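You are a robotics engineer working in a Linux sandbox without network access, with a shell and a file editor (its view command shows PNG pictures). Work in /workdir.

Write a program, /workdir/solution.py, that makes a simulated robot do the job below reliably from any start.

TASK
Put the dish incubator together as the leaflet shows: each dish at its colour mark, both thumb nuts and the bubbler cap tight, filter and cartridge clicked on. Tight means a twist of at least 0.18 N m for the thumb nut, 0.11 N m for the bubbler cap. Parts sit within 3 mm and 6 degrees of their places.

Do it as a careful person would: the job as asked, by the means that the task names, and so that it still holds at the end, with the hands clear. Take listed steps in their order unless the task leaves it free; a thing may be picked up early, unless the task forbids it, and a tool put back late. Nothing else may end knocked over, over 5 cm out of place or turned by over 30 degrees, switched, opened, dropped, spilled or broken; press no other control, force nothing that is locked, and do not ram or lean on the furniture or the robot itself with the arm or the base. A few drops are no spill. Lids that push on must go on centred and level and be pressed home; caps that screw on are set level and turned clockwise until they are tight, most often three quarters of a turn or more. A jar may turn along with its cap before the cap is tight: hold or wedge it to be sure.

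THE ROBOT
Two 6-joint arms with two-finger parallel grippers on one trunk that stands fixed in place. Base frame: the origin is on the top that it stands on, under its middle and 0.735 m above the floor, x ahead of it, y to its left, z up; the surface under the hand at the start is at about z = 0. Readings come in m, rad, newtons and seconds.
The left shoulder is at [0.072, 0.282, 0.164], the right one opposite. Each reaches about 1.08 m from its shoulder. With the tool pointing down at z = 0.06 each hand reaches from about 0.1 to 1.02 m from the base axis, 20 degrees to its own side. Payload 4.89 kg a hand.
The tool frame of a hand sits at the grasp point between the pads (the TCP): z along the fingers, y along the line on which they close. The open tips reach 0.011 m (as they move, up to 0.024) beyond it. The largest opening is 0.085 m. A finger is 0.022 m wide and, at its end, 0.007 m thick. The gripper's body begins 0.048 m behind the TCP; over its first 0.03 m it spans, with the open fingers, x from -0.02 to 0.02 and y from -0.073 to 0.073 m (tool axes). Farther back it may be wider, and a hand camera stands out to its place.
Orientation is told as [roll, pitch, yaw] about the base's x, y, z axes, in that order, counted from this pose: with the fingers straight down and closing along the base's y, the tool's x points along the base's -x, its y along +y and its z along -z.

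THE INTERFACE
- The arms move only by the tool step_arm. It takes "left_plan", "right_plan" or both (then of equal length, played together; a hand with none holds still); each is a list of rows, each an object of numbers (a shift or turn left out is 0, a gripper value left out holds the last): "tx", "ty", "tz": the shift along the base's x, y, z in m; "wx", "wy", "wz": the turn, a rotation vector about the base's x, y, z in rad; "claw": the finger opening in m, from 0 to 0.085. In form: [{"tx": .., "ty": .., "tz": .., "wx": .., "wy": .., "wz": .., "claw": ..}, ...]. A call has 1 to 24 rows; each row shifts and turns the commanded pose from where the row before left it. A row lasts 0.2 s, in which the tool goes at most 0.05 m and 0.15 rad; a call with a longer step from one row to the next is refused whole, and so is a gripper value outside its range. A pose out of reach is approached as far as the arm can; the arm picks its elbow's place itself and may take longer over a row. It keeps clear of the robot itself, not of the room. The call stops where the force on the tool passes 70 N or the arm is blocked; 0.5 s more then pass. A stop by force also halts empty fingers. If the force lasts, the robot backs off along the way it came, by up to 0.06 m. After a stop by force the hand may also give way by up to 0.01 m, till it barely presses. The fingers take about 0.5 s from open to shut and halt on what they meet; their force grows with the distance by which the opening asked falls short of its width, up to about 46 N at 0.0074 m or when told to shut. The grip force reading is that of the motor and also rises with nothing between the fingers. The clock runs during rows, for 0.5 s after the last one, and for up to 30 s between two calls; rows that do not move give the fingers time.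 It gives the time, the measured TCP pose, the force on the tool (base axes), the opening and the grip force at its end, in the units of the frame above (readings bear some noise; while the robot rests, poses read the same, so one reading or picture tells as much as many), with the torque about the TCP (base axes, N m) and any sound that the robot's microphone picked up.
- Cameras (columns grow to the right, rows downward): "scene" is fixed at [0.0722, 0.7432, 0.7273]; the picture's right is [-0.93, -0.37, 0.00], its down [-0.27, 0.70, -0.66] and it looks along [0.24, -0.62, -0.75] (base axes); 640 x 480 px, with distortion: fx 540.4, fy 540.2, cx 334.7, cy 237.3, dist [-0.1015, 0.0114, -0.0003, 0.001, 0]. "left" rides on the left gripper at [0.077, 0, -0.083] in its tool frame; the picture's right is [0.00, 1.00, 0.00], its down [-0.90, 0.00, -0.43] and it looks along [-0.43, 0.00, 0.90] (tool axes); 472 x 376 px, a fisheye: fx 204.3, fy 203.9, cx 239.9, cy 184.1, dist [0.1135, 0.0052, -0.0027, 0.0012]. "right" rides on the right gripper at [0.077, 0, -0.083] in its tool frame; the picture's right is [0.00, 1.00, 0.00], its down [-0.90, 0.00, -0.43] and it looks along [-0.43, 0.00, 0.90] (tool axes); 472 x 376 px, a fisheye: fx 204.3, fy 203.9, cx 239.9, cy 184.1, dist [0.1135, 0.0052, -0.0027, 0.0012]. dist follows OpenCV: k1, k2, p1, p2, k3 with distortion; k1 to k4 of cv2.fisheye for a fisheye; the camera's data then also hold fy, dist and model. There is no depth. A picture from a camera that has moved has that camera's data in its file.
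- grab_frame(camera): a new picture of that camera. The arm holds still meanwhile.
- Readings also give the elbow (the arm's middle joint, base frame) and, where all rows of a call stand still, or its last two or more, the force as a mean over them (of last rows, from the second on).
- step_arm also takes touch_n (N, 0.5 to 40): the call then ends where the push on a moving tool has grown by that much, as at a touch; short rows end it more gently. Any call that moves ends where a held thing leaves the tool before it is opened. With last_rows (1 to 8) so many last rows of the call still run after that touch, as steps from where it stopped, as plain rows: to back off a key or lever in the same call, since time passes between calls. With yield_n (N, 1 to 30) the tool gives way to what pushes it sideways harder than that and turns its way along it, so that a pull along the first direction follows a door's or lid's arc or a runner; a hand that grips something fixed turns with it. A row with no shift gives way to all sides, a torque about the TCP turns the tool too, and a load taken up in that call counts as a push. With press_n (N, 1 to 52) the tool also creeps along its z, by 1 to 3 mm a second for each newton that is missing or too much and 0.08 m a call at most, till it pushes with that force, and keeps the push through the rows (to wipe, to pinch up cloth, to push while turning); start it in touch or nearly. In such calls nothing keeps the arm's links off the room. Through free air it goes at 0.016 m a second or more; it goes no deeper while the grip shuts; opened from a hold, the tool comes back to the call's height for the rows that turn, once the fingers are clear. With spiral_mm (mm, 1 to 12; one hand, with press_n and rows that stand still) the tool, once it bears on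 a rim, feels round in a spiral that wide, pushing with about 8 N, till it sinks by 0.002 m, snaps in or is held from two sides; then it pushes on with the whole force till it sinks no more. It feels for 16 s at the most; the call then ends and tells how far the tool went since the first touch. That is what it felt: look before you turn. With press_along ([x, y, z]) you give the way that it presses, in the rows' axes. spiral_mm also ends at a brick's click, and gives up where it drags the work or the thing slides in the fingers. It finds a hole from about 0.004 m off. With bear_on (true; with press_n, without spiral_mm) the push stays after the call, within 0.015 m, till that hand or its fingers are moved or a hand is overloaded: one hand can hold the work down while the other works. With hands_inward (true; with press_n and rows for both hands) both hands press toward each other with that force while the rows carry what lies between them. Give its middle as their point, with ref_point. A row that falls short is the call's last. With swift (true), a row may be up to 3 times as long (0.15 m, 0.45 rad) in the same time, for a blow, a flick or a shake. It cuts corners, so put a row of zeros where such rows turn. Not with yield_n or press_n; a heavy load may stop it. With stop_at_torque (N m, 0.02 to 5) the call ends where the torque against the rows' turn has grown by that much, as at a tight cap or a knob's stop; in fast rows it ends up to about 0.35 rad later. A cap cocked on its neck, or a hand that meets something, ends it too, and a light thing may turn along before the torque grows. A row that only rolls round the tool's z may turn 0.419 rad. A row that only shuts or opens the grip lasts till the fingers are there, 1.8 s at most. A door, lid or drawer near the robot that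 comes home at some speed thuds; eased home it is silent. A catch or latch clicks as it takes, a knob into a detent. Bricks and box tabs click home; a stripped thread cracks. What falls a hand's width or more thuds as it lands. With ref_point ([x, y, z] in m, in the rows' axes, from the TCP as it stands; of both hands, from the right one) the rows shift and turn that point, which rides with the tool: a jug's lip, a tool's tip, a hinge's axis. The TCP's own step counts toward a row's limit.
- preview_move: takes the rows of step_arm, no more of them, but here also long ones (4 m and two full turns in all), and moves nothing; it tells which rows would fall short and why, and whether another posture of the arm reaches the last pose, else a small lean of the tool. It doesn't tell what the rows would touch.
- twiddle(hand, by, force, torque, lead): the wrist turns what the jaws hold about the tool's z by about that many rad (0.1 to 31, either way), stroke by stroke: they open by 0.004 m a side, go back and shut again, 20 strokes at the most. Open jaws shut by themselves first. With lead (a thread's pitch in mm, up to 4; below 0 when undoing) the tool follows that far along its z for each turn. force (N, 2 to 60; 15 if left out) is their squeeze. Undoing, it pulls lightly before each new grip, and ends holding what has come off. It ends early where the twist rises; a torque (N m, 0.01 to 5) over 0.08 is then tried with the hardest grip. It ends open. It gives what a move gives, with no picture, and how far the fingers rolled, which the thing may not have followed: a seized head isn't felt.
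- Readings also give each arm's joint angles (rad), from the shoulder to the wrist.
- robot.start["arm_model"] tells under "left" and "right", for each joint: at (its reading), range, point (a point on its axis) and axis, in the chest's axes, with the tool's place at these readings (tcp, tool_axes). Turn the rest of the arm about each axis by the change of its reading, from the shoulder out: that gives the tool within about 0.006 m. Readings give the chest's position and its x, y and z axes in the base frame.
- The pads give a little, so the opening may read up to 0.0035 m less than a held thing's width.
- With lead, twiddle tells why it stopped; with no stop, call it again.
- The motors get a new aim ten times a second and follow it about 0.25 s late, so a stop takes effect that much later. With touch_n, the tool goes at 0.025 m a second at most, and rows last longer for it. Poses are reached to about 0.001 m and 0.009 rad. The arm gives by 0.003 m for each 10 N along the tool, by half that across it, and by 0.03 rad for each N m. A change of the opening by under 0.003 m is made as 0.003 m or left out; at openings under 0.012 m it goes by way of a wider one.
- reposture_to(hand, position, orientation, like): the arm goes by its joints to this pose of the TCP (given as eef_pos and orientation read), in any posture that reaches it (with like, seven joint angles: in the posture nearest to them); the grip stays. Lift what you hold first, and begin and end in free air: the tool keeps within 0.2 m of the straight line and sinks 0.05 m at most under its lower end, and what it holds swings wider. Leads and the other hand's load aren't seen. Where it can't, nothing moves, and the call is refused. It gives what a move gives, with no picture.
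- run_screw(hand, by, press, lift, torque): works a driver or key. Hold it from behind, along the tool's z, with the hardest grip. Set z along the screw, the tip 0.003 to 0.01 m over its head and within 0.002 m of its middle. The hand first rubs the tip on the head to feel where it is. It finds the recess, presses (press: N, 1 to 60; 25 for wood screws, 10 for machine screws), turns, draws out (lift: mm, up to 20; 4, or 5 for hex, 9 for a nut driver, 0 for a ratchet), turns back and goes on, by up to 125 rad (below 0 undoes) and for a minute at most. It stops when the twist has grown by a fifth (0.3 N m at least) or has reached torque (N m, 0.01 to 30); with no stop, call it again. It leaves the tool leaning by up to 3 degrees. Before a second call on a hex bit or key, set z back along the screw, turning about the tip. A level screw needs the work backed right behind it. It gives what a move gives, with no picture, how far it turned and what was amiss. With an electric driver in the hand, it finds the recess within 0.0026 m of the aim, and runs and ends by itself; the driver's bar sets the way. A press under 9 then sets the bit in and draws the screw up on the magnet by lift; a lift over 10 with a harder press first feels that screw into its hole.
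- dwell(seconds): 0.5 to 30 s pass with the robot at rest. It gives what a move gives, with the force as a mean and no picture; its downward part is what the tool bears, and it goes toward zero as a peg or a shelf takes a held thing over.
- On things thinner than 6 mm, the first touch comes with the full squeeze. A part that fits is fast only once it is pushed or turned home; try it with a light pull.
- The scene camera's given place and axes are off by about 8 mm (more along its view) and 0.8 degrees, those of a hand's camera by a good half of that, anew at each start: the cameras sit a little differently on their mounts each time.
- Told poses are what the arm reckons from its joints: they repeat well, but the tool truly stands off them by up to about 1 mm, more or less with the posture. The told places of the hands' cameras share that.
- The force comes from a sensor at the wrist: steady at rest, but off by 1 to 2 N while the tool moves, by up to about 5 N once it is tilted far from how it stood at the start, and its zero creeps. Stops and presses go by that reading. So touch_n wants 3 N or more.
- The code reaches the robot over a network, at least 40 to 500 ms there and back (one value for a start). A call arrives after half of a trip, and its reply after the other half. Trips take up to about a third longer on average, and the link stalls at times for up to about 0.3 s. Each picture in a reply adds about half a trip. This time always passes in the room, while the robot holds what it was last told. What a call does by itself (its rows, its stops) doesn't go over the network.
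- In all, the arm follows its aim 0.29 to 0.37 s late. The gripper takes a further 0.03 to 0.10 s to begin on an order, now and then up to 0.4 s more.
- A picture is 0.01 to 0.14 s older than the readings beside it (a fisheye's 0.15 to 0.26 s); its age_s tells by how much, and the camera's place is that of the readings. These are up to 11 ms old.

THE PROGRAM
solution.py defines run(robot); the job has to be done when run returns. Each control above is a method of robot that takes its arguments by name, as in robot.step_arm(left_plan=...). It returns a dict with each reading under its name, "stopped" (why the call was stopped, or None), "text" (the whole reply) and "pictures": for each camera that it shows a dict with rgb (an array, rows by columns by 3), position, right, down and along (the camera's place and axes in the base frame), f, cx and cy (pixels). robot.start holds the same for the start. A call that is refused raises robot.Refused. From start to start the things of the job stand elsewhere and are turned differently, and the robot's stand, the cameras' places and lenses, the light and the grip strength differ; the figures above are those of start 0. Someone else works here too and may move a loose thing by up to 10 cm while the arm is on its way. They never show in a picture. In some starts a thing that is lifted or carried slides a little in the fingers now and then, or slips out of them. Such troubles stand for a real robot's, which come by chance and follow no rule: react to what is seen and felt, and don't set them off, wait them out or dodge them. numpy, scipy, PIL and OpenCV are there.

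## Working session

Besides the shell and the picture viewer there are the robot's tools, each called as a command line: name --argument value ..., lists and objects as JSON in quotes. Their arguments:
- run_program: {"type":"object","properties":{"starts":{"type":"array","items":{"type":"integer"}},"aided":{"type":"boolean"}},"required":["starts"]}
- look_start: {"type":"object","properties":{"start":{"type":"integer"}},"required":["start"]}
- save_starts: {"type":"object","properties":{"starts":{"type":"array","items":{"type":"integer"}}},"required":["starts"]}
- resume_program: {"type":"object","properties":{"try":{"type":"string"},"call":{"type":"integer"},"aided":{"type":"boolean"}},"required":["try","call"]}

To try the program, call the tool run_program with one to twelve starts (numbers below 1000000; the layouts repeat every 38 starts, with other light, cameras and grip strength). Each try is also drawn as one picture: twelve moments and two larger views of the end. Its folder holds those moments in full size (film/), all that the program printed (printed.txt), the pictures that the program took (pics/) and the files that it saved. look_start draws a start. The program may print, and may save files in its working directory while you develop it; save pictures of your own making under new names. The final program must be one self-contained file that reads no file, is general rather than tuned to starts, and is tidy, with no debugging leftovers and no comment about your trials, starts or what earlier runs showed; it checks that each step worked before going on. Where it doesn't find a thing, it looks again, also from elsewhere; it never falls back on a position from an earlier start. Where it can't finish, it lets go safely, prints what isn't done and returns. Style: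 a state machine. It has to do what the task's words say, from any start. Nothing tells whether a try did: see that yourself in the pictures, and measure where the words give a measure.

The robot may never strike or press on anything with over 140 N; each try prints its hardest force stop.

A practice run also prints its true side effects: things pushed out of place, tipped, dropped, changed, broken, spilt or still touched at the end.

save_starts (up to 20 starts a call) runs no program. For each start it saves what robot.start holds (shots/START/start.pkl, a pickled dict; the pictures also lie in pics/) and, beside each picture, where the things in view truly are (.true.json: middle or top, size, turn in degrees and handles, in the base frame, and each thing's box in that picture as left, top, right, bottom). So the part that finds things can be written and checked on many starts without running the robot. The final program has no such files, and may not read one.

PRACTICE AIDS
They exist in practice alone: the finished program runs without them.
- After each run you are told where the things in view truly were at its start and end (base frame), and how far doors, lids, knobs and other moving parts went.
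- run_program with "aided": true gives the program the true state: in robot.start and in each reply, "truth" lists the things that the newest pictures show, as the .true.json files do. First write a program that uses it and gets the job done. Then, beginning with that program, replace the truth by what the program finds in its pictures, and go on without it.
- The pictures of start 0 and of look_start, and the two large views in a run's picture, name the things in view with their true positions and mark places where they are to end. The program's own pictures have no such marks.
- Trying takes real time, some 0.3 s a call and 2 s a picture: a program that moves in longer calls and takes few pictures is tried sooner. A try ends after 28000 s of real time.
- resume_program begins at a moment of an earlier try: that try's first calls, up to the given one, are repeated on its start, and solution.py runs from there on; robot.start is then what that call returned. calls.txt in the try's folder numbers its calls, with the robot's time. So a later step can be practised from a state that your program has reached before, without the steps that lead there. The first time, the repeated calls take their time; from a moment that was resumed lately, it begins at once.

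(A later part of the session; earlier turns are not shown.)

run_program --starts '[76,77,81,83,85,87,88,90,103,104,106,111]' --aided true

```text
start 76: the program ran to its end; ended at 624 s after 313 calls; force stops 0; side effects: none; picture: runs/027_start76/film.png
truly, at the start (base frame, m): dish plate middle [0.219, 0.294, 0.015], turned 157.0 degrees; dish plate middle [0.256, 0.41, 0.015], turned 101.0 degrees; blue culture dish middle [0.263, -0.174, 0.015], turned -86.0 degrees; red culture dish middle [0.323, -0.105, 0.015], turned -86.0 degrees; green culture dish middle [0.327, -0.169, 0.015], turned -86.0 degrees; yellow culture dish middle [0.258, -0.109, 0.015], turned -86.0 degrees; chamber cover middle [0.4, 0.342, 0.037], turned -86.0 degrees; humidifier bottle middle [0.405, 0.18, 0.042], turned 88.0 degrees; thumb nut middle [0.268, -0.241, 0.015], turned -86.0 degrees; thumb nut middle [0.313, -0.256, 0.015], turned 166.0 degrees; bubbler cap middle [0.454, -0.237, 0.025], turned 28.0 degrees; gas filter middle [0.382, -0.18, 0.024], turned -95.0 degrees; carbon cartridge middle [0.514, -0.15, 0.021], turned 64.0 degrees; incubator leaflet middle [0.618, 0.108, 0.133], turned -86.0 degrees
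truly, at the end (base frame, m): dish plate middle [0.269, 0.178, 0.055], turned 94.0 degrees; dish plate middle [0.276, 0.092, 0.055], turned -86.0 degrees; blue culture dish middle [0.296, 0.172, 0.066], turned -64.0 degrees; red culture dish middle [0.302, 0.093, 0.064], turned -125.0 degrees; green culture dish middle [0.245, 0.171, 0.066], turned -55.0 degrees; yellow culture dish middle [0.249, 0.09, 0.064], turned 172.0 degrees; chamber cover middle [0.272, 0.136, 0.077], turned -86.0 degrees; humidifier bottle middle [0.405, 0.18, 0.042], turned 88.0 degrees; thumb nut middle [0.254, -0.157, 0.015], turned -105.0 degrees; thumb nut middle [0.27, -0.319, 0.007], turned 80.0 degrees; bubbler cap middle [0.463, -0.251, 0.025], turned -58.0 degrees; gas filter middle [0.382, -0.18, 0.024], turned -95.0 degrees; carbon cartridge middle [0.512, -0.148, 0.021], turned 148.0 degrees
dish plate: the fingers did not close on it
cover: the right hand did not get where it was sent: stopped in row 7 (right hand): the held thing left the tool; the commanded pose is now the measured one
cover: it is no longer where it was seen
cover: the left hand met something on its way down
cover: the left hand did not get where it was sent: stopped in row 9 (left hand): the held thing left the tool; the commanded pose is now the measured one
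thumb nut: it does not go in
thumb nut: it does not go in
thumb nut: it does not go in
thumb nut: it does not go in
thumb nut: the left hand did not get where it was sent: stopped in row 8 (left hand): the held thing left the tool; the commanded pose is now the measured one
Not done: thumb nut, thumb nut, bottle, bubbler cap, gas filter, cartridge
real 1266 s, calls 313, pictures 52

start 77: the program ran to its end; ended at 1163 s after 397 calls; force stops 0; side effects: none; picture: runs/027_start77/film.png
truly, at the start (base frame, m): dish plate middle [0.237, 0.087, 0.015], turned 99.0 degrees; dish plate middle [0.182, 0.2, 0.015], turned -171.0 degrees; blue culture dish middle [0.272, -0.387, 0.015], turned -81.0 degrees; red culture dish middle [0.344, -0.307, 0.015], turned 102.0 degrees; green culture dish middle [0.354, -0.412, 0.015], turned 92.0 degrees; yellow culture dish middle [0.262, -0.322, 0.015], turned -81.0 degrees; chamber cover middle [0.365, 0.14, 0.037], turned -81.0 degrees; humidifier bottle middle [0.371, -0.046, 0.042], turned -11.0 degrees; thumb nut middle [0.283, -0.453, 0.015], turned -81.0 degrees; thumb nut middle [0.372, -0.46, 0.015], turned -163.0 degrees; bubbler cap middle [0.506, -0.555, 0.017], turned 103.0 degrees; gas filter middle [0.417, -0.367, 0.024], turned 42.0 degrees; carbon cartridge middle [0.586, -0.318, 0.013], turned -128.0 degrees; incubator leaflet middle [0.601, -0.076, 0.133], turned -81.0 degrees; incubator kit board middle [0.335, -0.118, 0.023], turned -81.0 degrees; incubator base middle [0.264, -0.13, 0.055], turned -81.0 degrees
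truly, at the end (base frame, m): dish plate middle [0.248, -0.036, 0.055], turned 100.0 degrees; dish plate middle [0.262, -0.121, 0.055], turned 100.0 degrees; blue culture dish middle [0.273, -0.033, 0.064], turned 109.0 degrees; red culture dish middle [0.287, -0.118, 0.064], turned -152.0 degrees; green culture dish middle [0.223, -0.04, 0.064], turned -148.0 degrees; yellow culture dish middle [0.236, -0.126, 0.064], turned -41.0 degrees; chamber cover middle [0.255, -0.078, 0.077], turned -81.0 degrees; humidifier bottle middle [0.307, -0.213, 0.082], turned 10.0 degrees; thumb nut middle [0.298, -0.071, 0.093], turned -44.0 degrees; thumb nut middle [0.211, -0.086, 0.093], turned -120.0 degrees; bubbler cap middle [0.307, -0.213, 0.099], turned 141.0 degrees; gas filter middle [0.307, -0.213, 0.137], turned 76.0 degrees; carbon cartridge middle [0.24, -0.233, 0.077], turned -162.0 degrees
blue dish: it does not go in
blue dish: the left hand did not get where it was sent: stopped in row 9 (left hand): the held thing left the tool; the commanded pose is now the measured one
thumb nut: neither hand can take it
All done.
real 2400 s, calls 397, pictures 60

start 81: the program ran to its end; ended at 1105 s after 345 calls; force stops 0; side effects: none; picture: runs/027_start81/film.png
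truly, at the start (base frame, m): dish plate middle [0.319, 0.387, 0.013], turned -107.0 degrees; dish plate middle [0.442, 0.121, 0.015], turned -81.0 degrees; blue culture dish middle [0.25, -0.299, 0.015], turned 86.0 degrees; red culture dish middle [0.339, -0.197, 0.015], turned -27.0 degrees; green culture dish middle [0.325, -0.293, 0.015], turned 81.0 degrees; yellow culture dish middle [0.26, -0.197, 0.015], turned -86.0 degrees; chamber cover middle [0.407, 0.253, 0.037], turned -86.0 degrees; humidifier bottle middle [0.476, -0.009, 0.042], turned 130.0 degrees; thumb nut middle [0.255, -0.386, 0.015], turned -140.0 degrees; thumb nut middle [0.303, -0.361, 0.015], turned -110.0 degrees; bubbler cap middle [0.481, -0.298, 0.025], turned -13.0 degrees; gas filter middle [0.395, -0.292, 0.024], turned 170.0 degrees; carbon cartridge middle [0.611, -0.276, 0.013], turned 174.0 degrees; incubator leaflet middle [0.622, 0.015, 0.133], turned -86.0 degrees; incubator kit board middle [0.353, -0.001, 0.023], turned -86.0 degrees
truly, at the end (base frame, m): dish plate middle [0.274, 0.09, 0.055], turned -86.0 degrees; dish plate middle [0.281, 0.003, 0.055], turned -86.0 degrees; blue culture dish middle [0.301, 0.091, 0.064], turned 94.0 degrees; red culture dish middle [0.307, 0.006, 0.064], turned -26.0 degrees; green culture dish middle [0.249, 0.088, 0.064], turned 170.0 degrees; yellow culture dish middle [0.255, 0.001, 0.064], turned -35.0 degrees; chamber cover middle [0.278, 0.045, 0.077], turned -86.0 degrees; humidifier bottle middle [0.317, -0.093, 0.082], turned 93.0 degrees; thumb nut middle [0.322, 0.049, 0.093], turned -52.0 degrees; thumb nut middle [0.234, 0.044, 0.093], turned -53.0 degrees; bubbler cap middle [0.317, -0.093, 0.099], turned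 115.0 degrees; gas filter middle [0.317, -0.093, 0.137], turned -103.0 degrees; carbon cartridge middle [0.247, -0.106, 0.077], turned 159.0 degrees
bottle: it does not go in
All done.
real 2355 s, calls 345, pictures 56

start 83: the program ran to its end; ended at 152 s after 85 calls; force stops 0; side effects: none; picture: runs/027_start83/film.png
truly, at the start (base frame, m): dish plate middle [0.462, 0.157, 0.015], turned -29.0 degrees; dish plate middle [0.299, 0.461, 0.015], turned 68.0 degrees; blue culture dish middle [0.17, -0.153, 0.015], turned -103.0 degrees; red culture dish middle [0.248, -0.104, 0.015], turned -103.0 degrees; green culture dish middle [0.233, -0.167, 0.015], turned -103.0 degrees; yellow culture dish middle [0.184, -0.09, 0.015], turned -103.0 degrees; chamber cover middle [0.521, 0.361, 0.037], turned 126.0 degrees; humidifier bottle middle [0.286, -0.328, 0.038], turned 149.0 degrees; thumb nut middle [0.178, -0.298, 0.013], turned 171.0 degrees; thumb nut middle [0.261, -0.24, 0.015], turned -80.0 degrees; bubbler cap middle [0.391, -0.253, 0.025], turned 147.0 degrees; gas filter middle [0.3, -0.182, 0.024], turned -103.0 degrees; carbon cartridge middle [0.352, -0.177, 0.021], turned -121.0 degrees; incubator leaflet middle [0.591, 0.013, 0.133], turned -103.0 degrees; incubator kit board middle [0.328, 0.073, 0.023], turned -103.0 degrees
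truly, at the end (base frame, m): dish plate middle [0.462, 0.157, 0.015], turned -29.0 degrees; dish plate middle [0.299, 0.461, 0.015], turned 68.0 degrees; blue culture dish middle [0.17, -0.153, 0.015], turned -103.0 degrees; red culture dish middle [0.248, -0.104, 0.015], turned -103.0 degrees; green culture dish middle [0.233, -0.167, 0.015], turned -103.0 degrees; yellow culture dish middle [0.184, -0.09, 0.015], turned -103.0 degrees; chamber cover middle [0.521, 0.361, 0.037], turned 126.0 degrees; humidifier bottle middle [0.286, -0.328, 0.038], turned 149.0 degrees; thumb nut middle [0.178, -0.298, 0.013], turned 171.0 degrees; thumb nut middle [0.261, -0.24, 0.015], turned -80.0 degrees; bubbler cap middle [0.391, -0.253, 0.025], turned 147.0 degrees; gas filter middle [0.3, -0.182, 0.024], turned -103.0 degrees; carbon cartridge middle [0.352, -0.177, 0.021], turned -121.0 degrees
survey: the right camera did not get a clear look at the incubator
survey: the right camera did not get a clear look at the incubator
survey: the right camera did not get a clear look at the incubator
survey: the right camera did not get a clear look at the incubator
survey: the right camera did not get a clear look at the incubator
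Not done: everything
real 228 s, calls 85, pictures 30

start 85: the program ran to its end; ended at 1102 s after 338 calls; force stops 0; side effects: none; picture: runs/027_start85/film.png
truly, at the start (base frame, m): dish plate middle [0.308, 0.247, 0.015], turned -95.0 degrees; dish plate middle [0.343, 0.431, 0.013], turned 10.0 degrees; blue culture dish middle [0.185, -0.214, 0.015], turned 47.0 degrees; red culture dish middle [0.285, -0.149, 0.015], turned -98.0 degrees; green culture dish middle [0.283, -0.201, 0.015], turned 179.0 degrees; yellow culture dish middle [0.22, -0.139, 0.015], turned -98.0 degrees; chamber cover middle [0.459, 0.172, 0.037], turned 78.0 degrees; humidifier bottle middle [0.468, -0.021, 0.042], turned -103.0 degrees; thumb nut middle [0.222, -0.339, 0.011], turned -47.0 degrees; thumb nut middle [0.265, -0.279, 0.015], turned -98.0 degrees; bubbler cap middle [0.363, -0.334, 0.025], turned 79.0 degrees; gas filter middle [0.342, -0.223, 0.024], turned -98.0 degrees; carbon cartridge middle [0.533, -0.252, 0.013], turned -147.0 degrees; incubator leaflet middle [0.619, -0.006, 0.133], turned -98.0 degrees; incubator kit board middle [0.352, 0.034, 0.023], turned -98.0 degrees; incubator base middle [0.281, 0.044, 0.055], turned -98.0 degrees
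truly, at the end (base frame, m): dish plate middle [0.294, 0.139, 0.055], turned -98.0 degrees; dish plate middle [0.282, 0.053, 0.055], turned -98.0 degrees; blue culture dish middle [0.319, 0.135, 0.064], turned 83.0 degrees; red culture dish middle [0.307, 0.05, 0.064], turned -129.0 degrees; green culture dish middle [0.269, 0.143, 0.064], turned -95.0 degrees; yellow culture dish middle [0.256, 0.057, 0.064], turned -49.0 degrees; chamber cover middle [0.288, 0.095, 0.077], turned 82.0 degrees; humidifier bottle middle [0.297, -0.049, 0.082], turned -98.0 degrees; thumb nut middle [0.244, 0.102, 0.093], turned 8.0 degrees; thumb nut middle [0.331, 0.089, 0.093], turned -90.0 degrees; bubbler cap middle [0.297, -0.049, 0.099], turned -45.0 degrees; gas filter middle [0.297, -0.049, 0.137], turned -102.0 degrees; carbon cartridge middle [0.226, -0.047, 0.077], turned 175.0 degrees
thumb nut: it lies otherwise than it seemed
thumb nut: it lies otherwise than it seemed
All done.
real 2388 s, calls 338, pictures 56

start 87: the program ran to its end; ended at 1804 s after 836 calls; force stops 0; side effects: none; picture: runs/027_start87/film.png
truly, at the start (base frame, m): dish plate middle [0.351, -0.016, 0.015], turned -174.0 degrees; dish plate middle [0.169, 0.278, 0.015], turned -92.0 degrees; blue culture dish middle [0.187, -0.284, 0.015], turned -86.0 degrees; red culture dish middle [0.248, -0.215, 0.015], turned -86.0 degrees; green culture dish middle [0.252, -0.28, 0.015], turned -86.0 degrees; yellow culture dish middle [0.183, -0.219, 0.015], turned -86.0 degrees; chamber cover middle [0.331, 0.259, 0.037], turned 82.0 degrees; humidifier bottle middle [0.504, -0.352, 0.018], turned 83.0 degrees; thumb nut middle [0.211, -0.358, 0.015],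 turned 172.0 degrees; thumb nut middle [0.256, -0.347, 0.015], turned -86.0 degrees; bubbler cap middle [0.324, -0.373, 0.025], turned -117.0 degrees; gas filter middle [0.332, -0.282, 0.024], turned -30.0 degrees; carbon cartridge middle [0.418, -0.292, 0.021], turned 59.0 degrees; incubator leaflet middle [0.548, -0.061, 0.133], turned -87.0 degrees; incubator kit board middle [0.277, -0.023, 0.023], turned -86.0 degrees
truly, at the end (base frame, m): dish plate middle [0.202, -0.017, 0.055], turned 93.0 degrees; dish plate middle [0.198, 0.068, 0.055], turned 93.0 degrees; blue culture dish middle [0.223, 0.07, 0.064], turned 1.0 degrees; red culture dish middle [0.228, -0.016, 0.064], turned -123.0 degrees; green culture dish middle [0.171, 0.066, 0.064], turned -178.0 degrees; yellow culture dish middle [0.176, -0.018, 0.064], turned 147.0 degrees; chamber cover middle [0.201, 0.025, 0.077], turned -87.0 degrees; humidifier bottle middle [0.239, -0.115, 0.082], turned 93.0 degrees; thumb nut middle [0.157, 0.023, 0.093], turned -142.0 degrees; thumb nut middle [0.244, 0.027, 0.093], turned -122.0 degrees; bubbler cap middle [0.239, -0.115, 0.099], turned 6.0 degrees; gas filter middle [0.239, -0.115, 0.137], turned -75.0 degrees; carbon cartridge middle [0.168, -0.128, 0.077], turned 161.0 degrees
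dish plate: the right hand met something on its way down
dish plate: it is no longer where it was seen
bottle: it cannot be made out from above
bottle: it cannot be made out from above
bottle: it is no longer where it was seen
bottle: it is no longer where it was seen
All done.
real 3647 s, calls 836, pictures 206

start 88: the program ran to its end; ended at 1115 s after 351 calls; force stops 0; side effects: none; picture: runs/027_start88/film.png
truly, at the start (base frame, m): dish plate middle [0.185, 0.209, 0.015], turned -12.0 degrees; dish plate middle [0.23, 0.352, 0.015], turned -148.0 degrees; blue culture dish middle [0.244, -0.28, 0.015], turned -87.0 degrees; red culture dish middle [0.295, -0.216, 0.015], turned -12.0 degrees; green culture dish middle [0.309, -0.277, 0.015], turned -87.0 degrees; yellow culture dish middle [0.241, -0.215, 0.015], turned -87.0 degrees; chamber cover middle [0.438, 0.292, 0.036], turned -88.0 degrees; humidifier bottle middle [0.461, 0.006, 0.042], turned 67.0 degrees; thumb nut middle [0.252, -0.391, 0.015], turned 160.0 degrees; thumb nut middle [0.323, -0.362, 0.015], turned -79.0 degrees; bubbler cap middle [0.493, -0.334, 0.025], turned -131.0 degrees; gas filter middle [0.362, -0.298, 0.024], turned 106.0 degrees; carbon cartridge middle [0.416, -0.301, 0.021], turned -134.0 degrees; incubator leaflet middle [0.606, -0.008, 0.133], turned -87.0 degrees; incubator kit board middle [0.337, -0.02, 0.023], turned -87.0 degrees; incubator base middle [0.265, -0.024, 0.055], turned -87.0 degrees
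truly, at the end (base frame, m): dish plate middle [0.264, -0.015, 0.055], turned -87.0 degrees; dish plate middle [0.26, 0.071, 0.055], turned 92.0 degrees; blue culture dish middle [0.286, 0.072, 0.064], turned -102.0 degrees; red culture dish middle [0.289, -0.013, 0.064], turned -38.0 degrees; green culture dish middle [0.233, 0.069, 0.064], turned -6.0 degrees; yellow culture dish middle [0.238, -0.015, 0.064], turned -40.0 degrees; chamber cover middle [0.262, 0.028, 0.077], turned 93.0 degrees; humidifier bottle middle [0.3, -0.113, 0.082], turned 3.0 degrees; thumb nut middle [0.218, 0.026, 0.093], turned 165.0 degrees; thumb nut middle [0.306, 0.03, 0.093], turned -66.0 degrees; bubbler cap middle [0.3, -0.113, 0.099], turned -176.0 degrees; gas filter middle [0.3, -0.113, 0.137], turned 109.0 degrees; carbon cartridge middle [0.23, -0.124, 0.077], turned 179.0 degrees
thumb nut: the fingers did not close on it
cartridge: it cannot be made out from above
All done.
real 2430 s, calls 351, pictures 58

start 90: the program ran to its end; ended at 1157 s after 398 calls; force stops 0; side effects: none; picture: runs/027_start90/film.png
truly, at the start (base frame, m): dish plate middle [0.434, -0.062, 0.015], turned 112.0 degrees; dish plate middle [0.151, 0.23, 0.015], turned -130.0 degrees; blue culture dish middle [0.29, -0.396, 0.015], turned 3.0 degrees; red culture dish middle [0.341, -0.301, 0.015], turned -78.0 degrees; green culture dish middle [0.355, -0.365, 0.015], turned -78.0 degrees; yellow culture dish middle [0.259, -0.333, 0.015], turned -21.0 degrees; chamber cover middle [0.14, 0.084, 0.037], turned -172.0 degrees; humidifier bottle middle [0.471, -0.134, 0.042], turned 154.0 degrees; thumb nut middle [0.314, -0.47, 0.015], turned 112.0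 degrees; thumb nut middle [0.357, -0.448, 0.015], turned 129.0 degrees; bubbler cap middle [0.498, -0.427, 0.025], turned 156.0 degrees; gas filter middle [0.421, -0.35, 0.024], turned -78.0 degrees; carbon cartridge middle [0.529, -0.31, 0.021], turned 176.0 degrees; incubator base middle [0.269, -0.123, 0.055], turned -78.0 degrees; incubator kit board middle [0.34, -0.107, 0.023], turned -78.0 degrees; incubator leaflet middle [0.603, -0.05, 0.133], turned -78.0 degrees
truly, at the end (base frame, m): dish plate middle [0.267, -0.114, 0.055], turned 103.0 degrees; dish plate middle [0.248, -0.03, 0.055], turned -78.0 degrees; blue culture dish middle [0.273, -0.024, 0.064], turned 13.0 degrees; red culture dish middle [0.292, -0.107, 0.064], turned -87.0 degrees; green culture dish middle [0.222, -0.035, 0.064], turned 5.0 degrees; yellow culture dish middle [0.242, -0.12, 0.064], turned 22.0 degrees; chamber cover middle [0.258, -0.072, 0.077], turned -77.0 degrees; humidifier bottle middle [0.318, -0.204, 0.082], turned 102.0 degrees; thumb nut middle [0.3, -0.063, 0.093], turned -117.0 degrees; thumb nut middle [0.215, -0.082, 0.093], turned 108.0 degrees; bubbler cap middle [0.318, -0.204, 0.099], turned -67.0 degrees; gas filter middle [0.318, -0.204, 0.137], turned -43.0 degrees; carbon cartridge middle [0.253, -0.227, 0.078], turned 152.0 degrees
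green dish: it does not go in
All done.
real 2442 s, calls 398, pictures 58

start 103: the program ran to its end; ended at 1234 s after 367 calls; force stops 0; side effects: none; picture: runs/027_start103/film.png
truly, at the start (base frame, m): dish plate middle [0.416, 0.117, 0.015], turned -3.0 degrees; dish plate middle [0.221, 0.381, 0.015], turned 105.0 degrees; blue culture dish middle [0.261, -0.274, 0.015], turned 36.0 degrees; red culture dish middle [0.334, -0.157, 0.015], turned -83.0 degrees; green culture dish middle [0.343, -0.221, 0.015], turned -83.0 degrees; yellow culture dish middle [0.27, -0.165, 0.015], turned -83.0 degrees; chamber cover middle [0.419, 0.374, 0.037], turned 56.0 degrees; humidifier bottle middle [0.493, 0.001, 0.042], turned -82.0 degrees; thumb nut middle [0.305, -0.328, 0.015], turned 18.0 degrees; thumb nut middle [0.382, -0.297, 0.015], turned 137.0 degrees; bubbler cap middle [0.435, -0.298, 0.025], turned 167.0 degrees; gas filter middle [0.401, -0.224, 0.024], turned -54.0 degrees; carbon cartridge middle [0.439, -0.168, 0.021], turned -77.0 degrees; incubator leaflet middle [0.617, 0.071, 0.133], turned -83.0 degrees; incubator kit board middle [0.35, 0.037, 0.023], turned -83.0 degrees; incubator base middle [0.279, 0.028, 0.055], turned -83.0 degrees
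truly, at the end (base frame, m): dish plate middle [0.277, 0.037, 0.055], turned 97.0 degrees; dish plate middle [0.266, 0.123, 0.055], turned -82.0 degrees; blue culture dish middle [0.291, 0.125, 0.064], turned 137.0 degrees; red culture dish middle [0.303, 0.04, 0.064], turned 22.0 degrees; green culture dish middle [0.24, 0.119, 0.064], turned -61.0 degrees; yellow culture dish middle [0.252, 0.033, 0.064], turned -179.0 degrees; chamber cover middle [0.27, 0.08, 0.077], turned -83.0 degrees; humidifier bottle middle [0.319, -0.058, 0.082], turned -174.0 degrees; thumb nut middle [0.315, 0.085, 0.093], turned 36.0 degrees; thumb nut middle [0.228, 0.074, 0.093], turned 113.0 degrees; bubbler cap middle [0.319, -0.058, 0.099], turned 168.0 degrees; gas filter middle [0.319, -0.058, 0.137], turned -66.0 degrees; carbon cartridge middle [0.25, -0.075, 0.078], turned 125.0 degrees
bubbler cap: it does not go in
bubbler cap: it does not go in
All done.
real 2707 s, calls 367, pictures 58

start 104: the program ran to its end; ended at 1294 s after 438 calls; force stops 0; side effects: none; picture: runs/027_start104/film.png
truly, at the start (base frame, m): dish plate middle [0.281, 0.209, 0.015], turned -88.0 degrees; dish plate middle [0.265, 0.348, 0.015], turned -110.0 degrees; blue culture dish middle [0.195, -0.235, 0.015], turned -96.0 degrees; red culture dish middle [0.266, -0.178, 0.015], turned -96.0 degrees; green culture dish middle [0.26, -0.242, 0.015], turned -96.0 degrees; yellow culture dish middle [0.202, -0.171, 0.015], turned -96.0 degrees; chamber cover middle [0.422, 0.248, 0.037], turned -96.0 degrees; humidifier bottle middle [0.365, -0.057, 0.042], turned 112.0 degrees; thumb nut middle [0.2, -0.299, 0.016], turned 179.0 degrees; thumb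 nut middle [0.236, -0.345, 0.015], turned 101.0 degrees; bubbler cap middle [0.389, -0.336, 0.025], turned -157.0 degrees; gas filter middle [0.319, -0.204, 0.024], turned -105.0 degrees; carbon cartridge middle [0.36, -0.264, 0.021], turned 155.0 degrees; incubator leaflet middle [0.603, 0.047, 0.133], turned -96.0 degrees; incubator kit board middle [0.326, 0.007, 0.023], turned -96.0 degrees; incubator base middle [0.255, 0.015, 0.055], turned -96.0 degrees
truly, at the end (base frame, m): dish plate middle [0.255, 0.025, 0.055], turned -96.0 degrees; dish plate middle [0.265, 0.111, 0.055], turned -96.0 degrees; blue culture dish middle [0.291, 0.107, 0.064], turned -81.0 degrees; red culture dish middle [0.281, 0.022, 0.064], turned -128.0 degrees; green culture dish middle [0.239, 0.115, 0.064], turned -16.0 degrees; yellow culture dish middle [0.229, 0.028, 0.064], turned -51.0 degrees; chamber cover middle [0.26, 0.068, 0.077], turned 83.0 degrees; humidifier bottle middle [0.273, -0.076, 0.082], turned -7.0 degrees; thumb nut middle [0.216, 0.073, 0.093], turned -86.0 degrees; thumb nut middle [0.303, 0.063, 0.093], turned 138.0 degrees; bubbler cap middle [0.273, -0.076, 0.099], turned 51.0 degrees; gas filter middle [0.273, -0.076, 0.137], turned -68.0 degrees; carbon cartridge middle [0.202, -0.076, 0.077], turned 92.0 degrees
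survey: the right camera did not get a clear look at the incubator
bubbler cap: it is no longer where it was seen
gas filter: it does not go in
gas filter: it does not go in
cartridge: neither hand can take it
All done.
real 2686 s, calls 438, pictures 79

start 106: the program ran to its end; ended at 966 s after 300 calls; force stops 0; side effects: none; picture: runs/027_start106/film.png
truly, at the start (base frame, m): dish plate middle [0.232, 0.294, 0.015], turned -84.0 degrees; dish plate middle [0.239, 0.389, 0.015], turned -91.0 degrees; blue culture dish middle [0.235, -0.213, 0.015], turned -68.0 degrees; red culture dish middle [0.29, -0.099, 0.015], turned -87.0 degrees; green culture dish middle [0.293, -0.164, 0.015], turned -87.0 degrees; yellow culture dish middle [0.225, -0.103, 0.015], turned -87.0 degrees; chamber cover middle [0.374, 0.347, 0.037], turned -87.0 degrees; humidifier bottle middle [0.368, 0.22, 0.042], turned -56.0 degrees; thumb nut middle [0.241, -0.269, 0.015], turned -146.0 degrees; thumb nut middle [0.308, -0.272, 0.015], turned 15.0 degrees; bubbler cap middle [0.361, -0.246, 0.025], turned 1.0 degrees; gas filter middle [0.36, -0.172, 0.024], turned -160.0 degrees; carbon cartridge middle [0.412, -0.198, 0.021], turned 166.0 degrees; incubator leaflet middle [0.589, 0.067, 0.133], turned -86.0 degrees
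truly, at the end (base frame, m): dish plate middle [0.245, 0.098, 0.055], turned -87.0 degrees; dish plate middle [0.241, 0.183, 0.055], turned 93.0 degrees; blue culture dish middle [0.268, 0.184, 0.064], turned -38.0 degrees; red culture dish middle [0.272, 0.098, 0.064], turned -89.0 degrees; green culture dish middle [0.215, 0.182, 0.064], turned -84.0 degrees; yellow culture dish middle [0.218, 0.097, 0.064], turned 171.0 degrees; chamber cover middle [0.244, 0.142, 0.077], turned -87.0 degrees; humidifier bottle middle [0.281, 0.001, 0.082], turned -176.0 degrees; thumb nut middle [0.288, 0.143, 0.093], turned -127.0 degrees; thumb nut middle [0.2, 0.139, 0.093], turned -45.0 degrees; bubbler cap middle [0.281, 0.001, 0.099], turned -44.0 degrees; gas filter middle [0.351, -0.208, 0.023], turned -171.0 degrees; carbon cartridge middle [0.412, -0.198, 0.021], turned -126.0 degrees
gas filter: it lies otherwise than it seemed
gas filter: the right hand met something on its way down
gas filter: the right hand met something on its way down
gas filter: the right hand met something on its way down
gas filter: the right hand met something on its way down
Not done: gas filter, cartridge
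real 2047 s, calls 300, pictures 52

start 111: the program ran to its end; ended at 1045 s after 333 calls; force stops 0; side effects: none; picture: runs/027_start111/film.png
truly, at the start (base frame, m): dish plate middle [0.405, 0.068, 0.015], turned 132.0 degrees; dish plate middle [0.22, 0.228, 0.015], turned -144.0 degrees; blue culture dish middle [0.241, -0.29, 0.015], turned -84.0 degrees; red culture dish middle [0.299, -0.219, 0.015], turned -84.0 degrees; green culture dish middle [0.317, -0.324, 0.015], turned -132.0 degrees; yellow culture dish middle [0.234, -0.226, 0.015], turned -84.0 degrees; chamber cover middle [0.366, 0.229, 0.037], turned -84.0 degrees; humidifier bottle middle [0.557, -0.327, 0.018], turned -73.0 degrees; thumb nut middle [0.249, -0.401, 0.015], turned -179.0 degrees; thumb nut middle [0.339, -0.382, 0.015], turned 94.0 degrees; bubbler cap middle [0.411, -0.339, 0.043], turned -84.0 degrees; gas filter middle [0.378, -0.293, 0.024], turned 77.0 degrees; carbon cartridge middle [0.482, -0.239, 0.021], turned -107.0 degrees; incubator leaflet middle [0.589, 0.0, 0.133], turned -84.0 degrees; incubator kit board middle [0.32, -0.026, 0.023], turned -84.0 degrees; incubator base middle [0.249, -0.033, 0.055], turned -84.0 degrees
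truly, at the end (base frame, m): dish plate middle [0.253, -0.022, 0.055], turned 94.0 degrees; dish plate middle [0.247, 0.065, 0.055], turned 94.0 degrees; blue culture dish middle [0.273, 0.067, 0.064], turned -65.0 degrees; red culture dish middle [0.279, -0.019, 0.064], turned -98.0 degrees; green culture dish middle [0.221, 0.062, 0.064], turned 1.0 degrees; yellow culture dish middle [0.227, -0.023, 0.064], turned -51.0 degrees; chamber cover middle [0.25, 0.022, 0.077], turned -86.0 degrees; humidifier bottle middle [0.29, -0.117, 0.082], turned 3.0 degrees; thumb nut middle [0.205, 0.018, 0.093], turned -138.0 degrees; thumb nut middle [0.293, 0.025, 0.093], turned 61.0 degrees; bubbler cap middle [0.29, -0.117, 0.099], turned -37.0 degrees; gas filter middle [0.29, -0.117, 0.137], turned 171.0 degrees; carbon cartridge middle [0.221, -0.131, 0.078], turned 98.0 degrees
thumb nut: it does not go in
All done.
real 2106 s, calls 333, pictures 55
```

```bash
cd /workdir && ls && wc -l src/*.py
```

```text
__pycache__
a1.py
a2.py
a3.py
a4.py
ba0.py
base0.py
build.sh
cal006.npy
cam0.py
col1.py
data.py
dbg.py
dev.py
e1.py
ed.py
exp1.py
exp10.py
exp2.py
exp3.py
exp4.py
exp5.py
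exp6.py
exp7.py
exp8.py
exp9.py
expc.py
layout.py
lg.sh
lib0.py
log.py
log.txt
m1.py
m2.py
m3.py
meas.py
meas2.py
mkresume.py
mont.py
montage.py
pics
plan2.py
plan_test.py
probe1.py
pt_a.txt
pt_b.txt
reach.py
runs
rv.py
shots
solution.py
src
src_v1
src_v2
start0
surv.py
t1.py
t10.py
t11.py
t11_after.txt
t11_before.txt
t12.py
t13.py
t14.py
t14_after.txt
t14_before.txt
t15.py
t16.py
t17.py
t18.py
t19.py
t2.py
t20.py
t21.py
t3.py
t4.py
t5.py
t6.py
t7.py
t8.py
t9.py
truth_tab.py
truthworld.py
view
viz.py
walls.py
  202 src/p1_shapes.py
  176 src/p2_models.py
  267 src/p3_vision.py
  197 src/p4_arms.py
  269 src/p5_world.py
  360 src/p6_eyes.py
  430 src/p7_job.py
 1901 total
```

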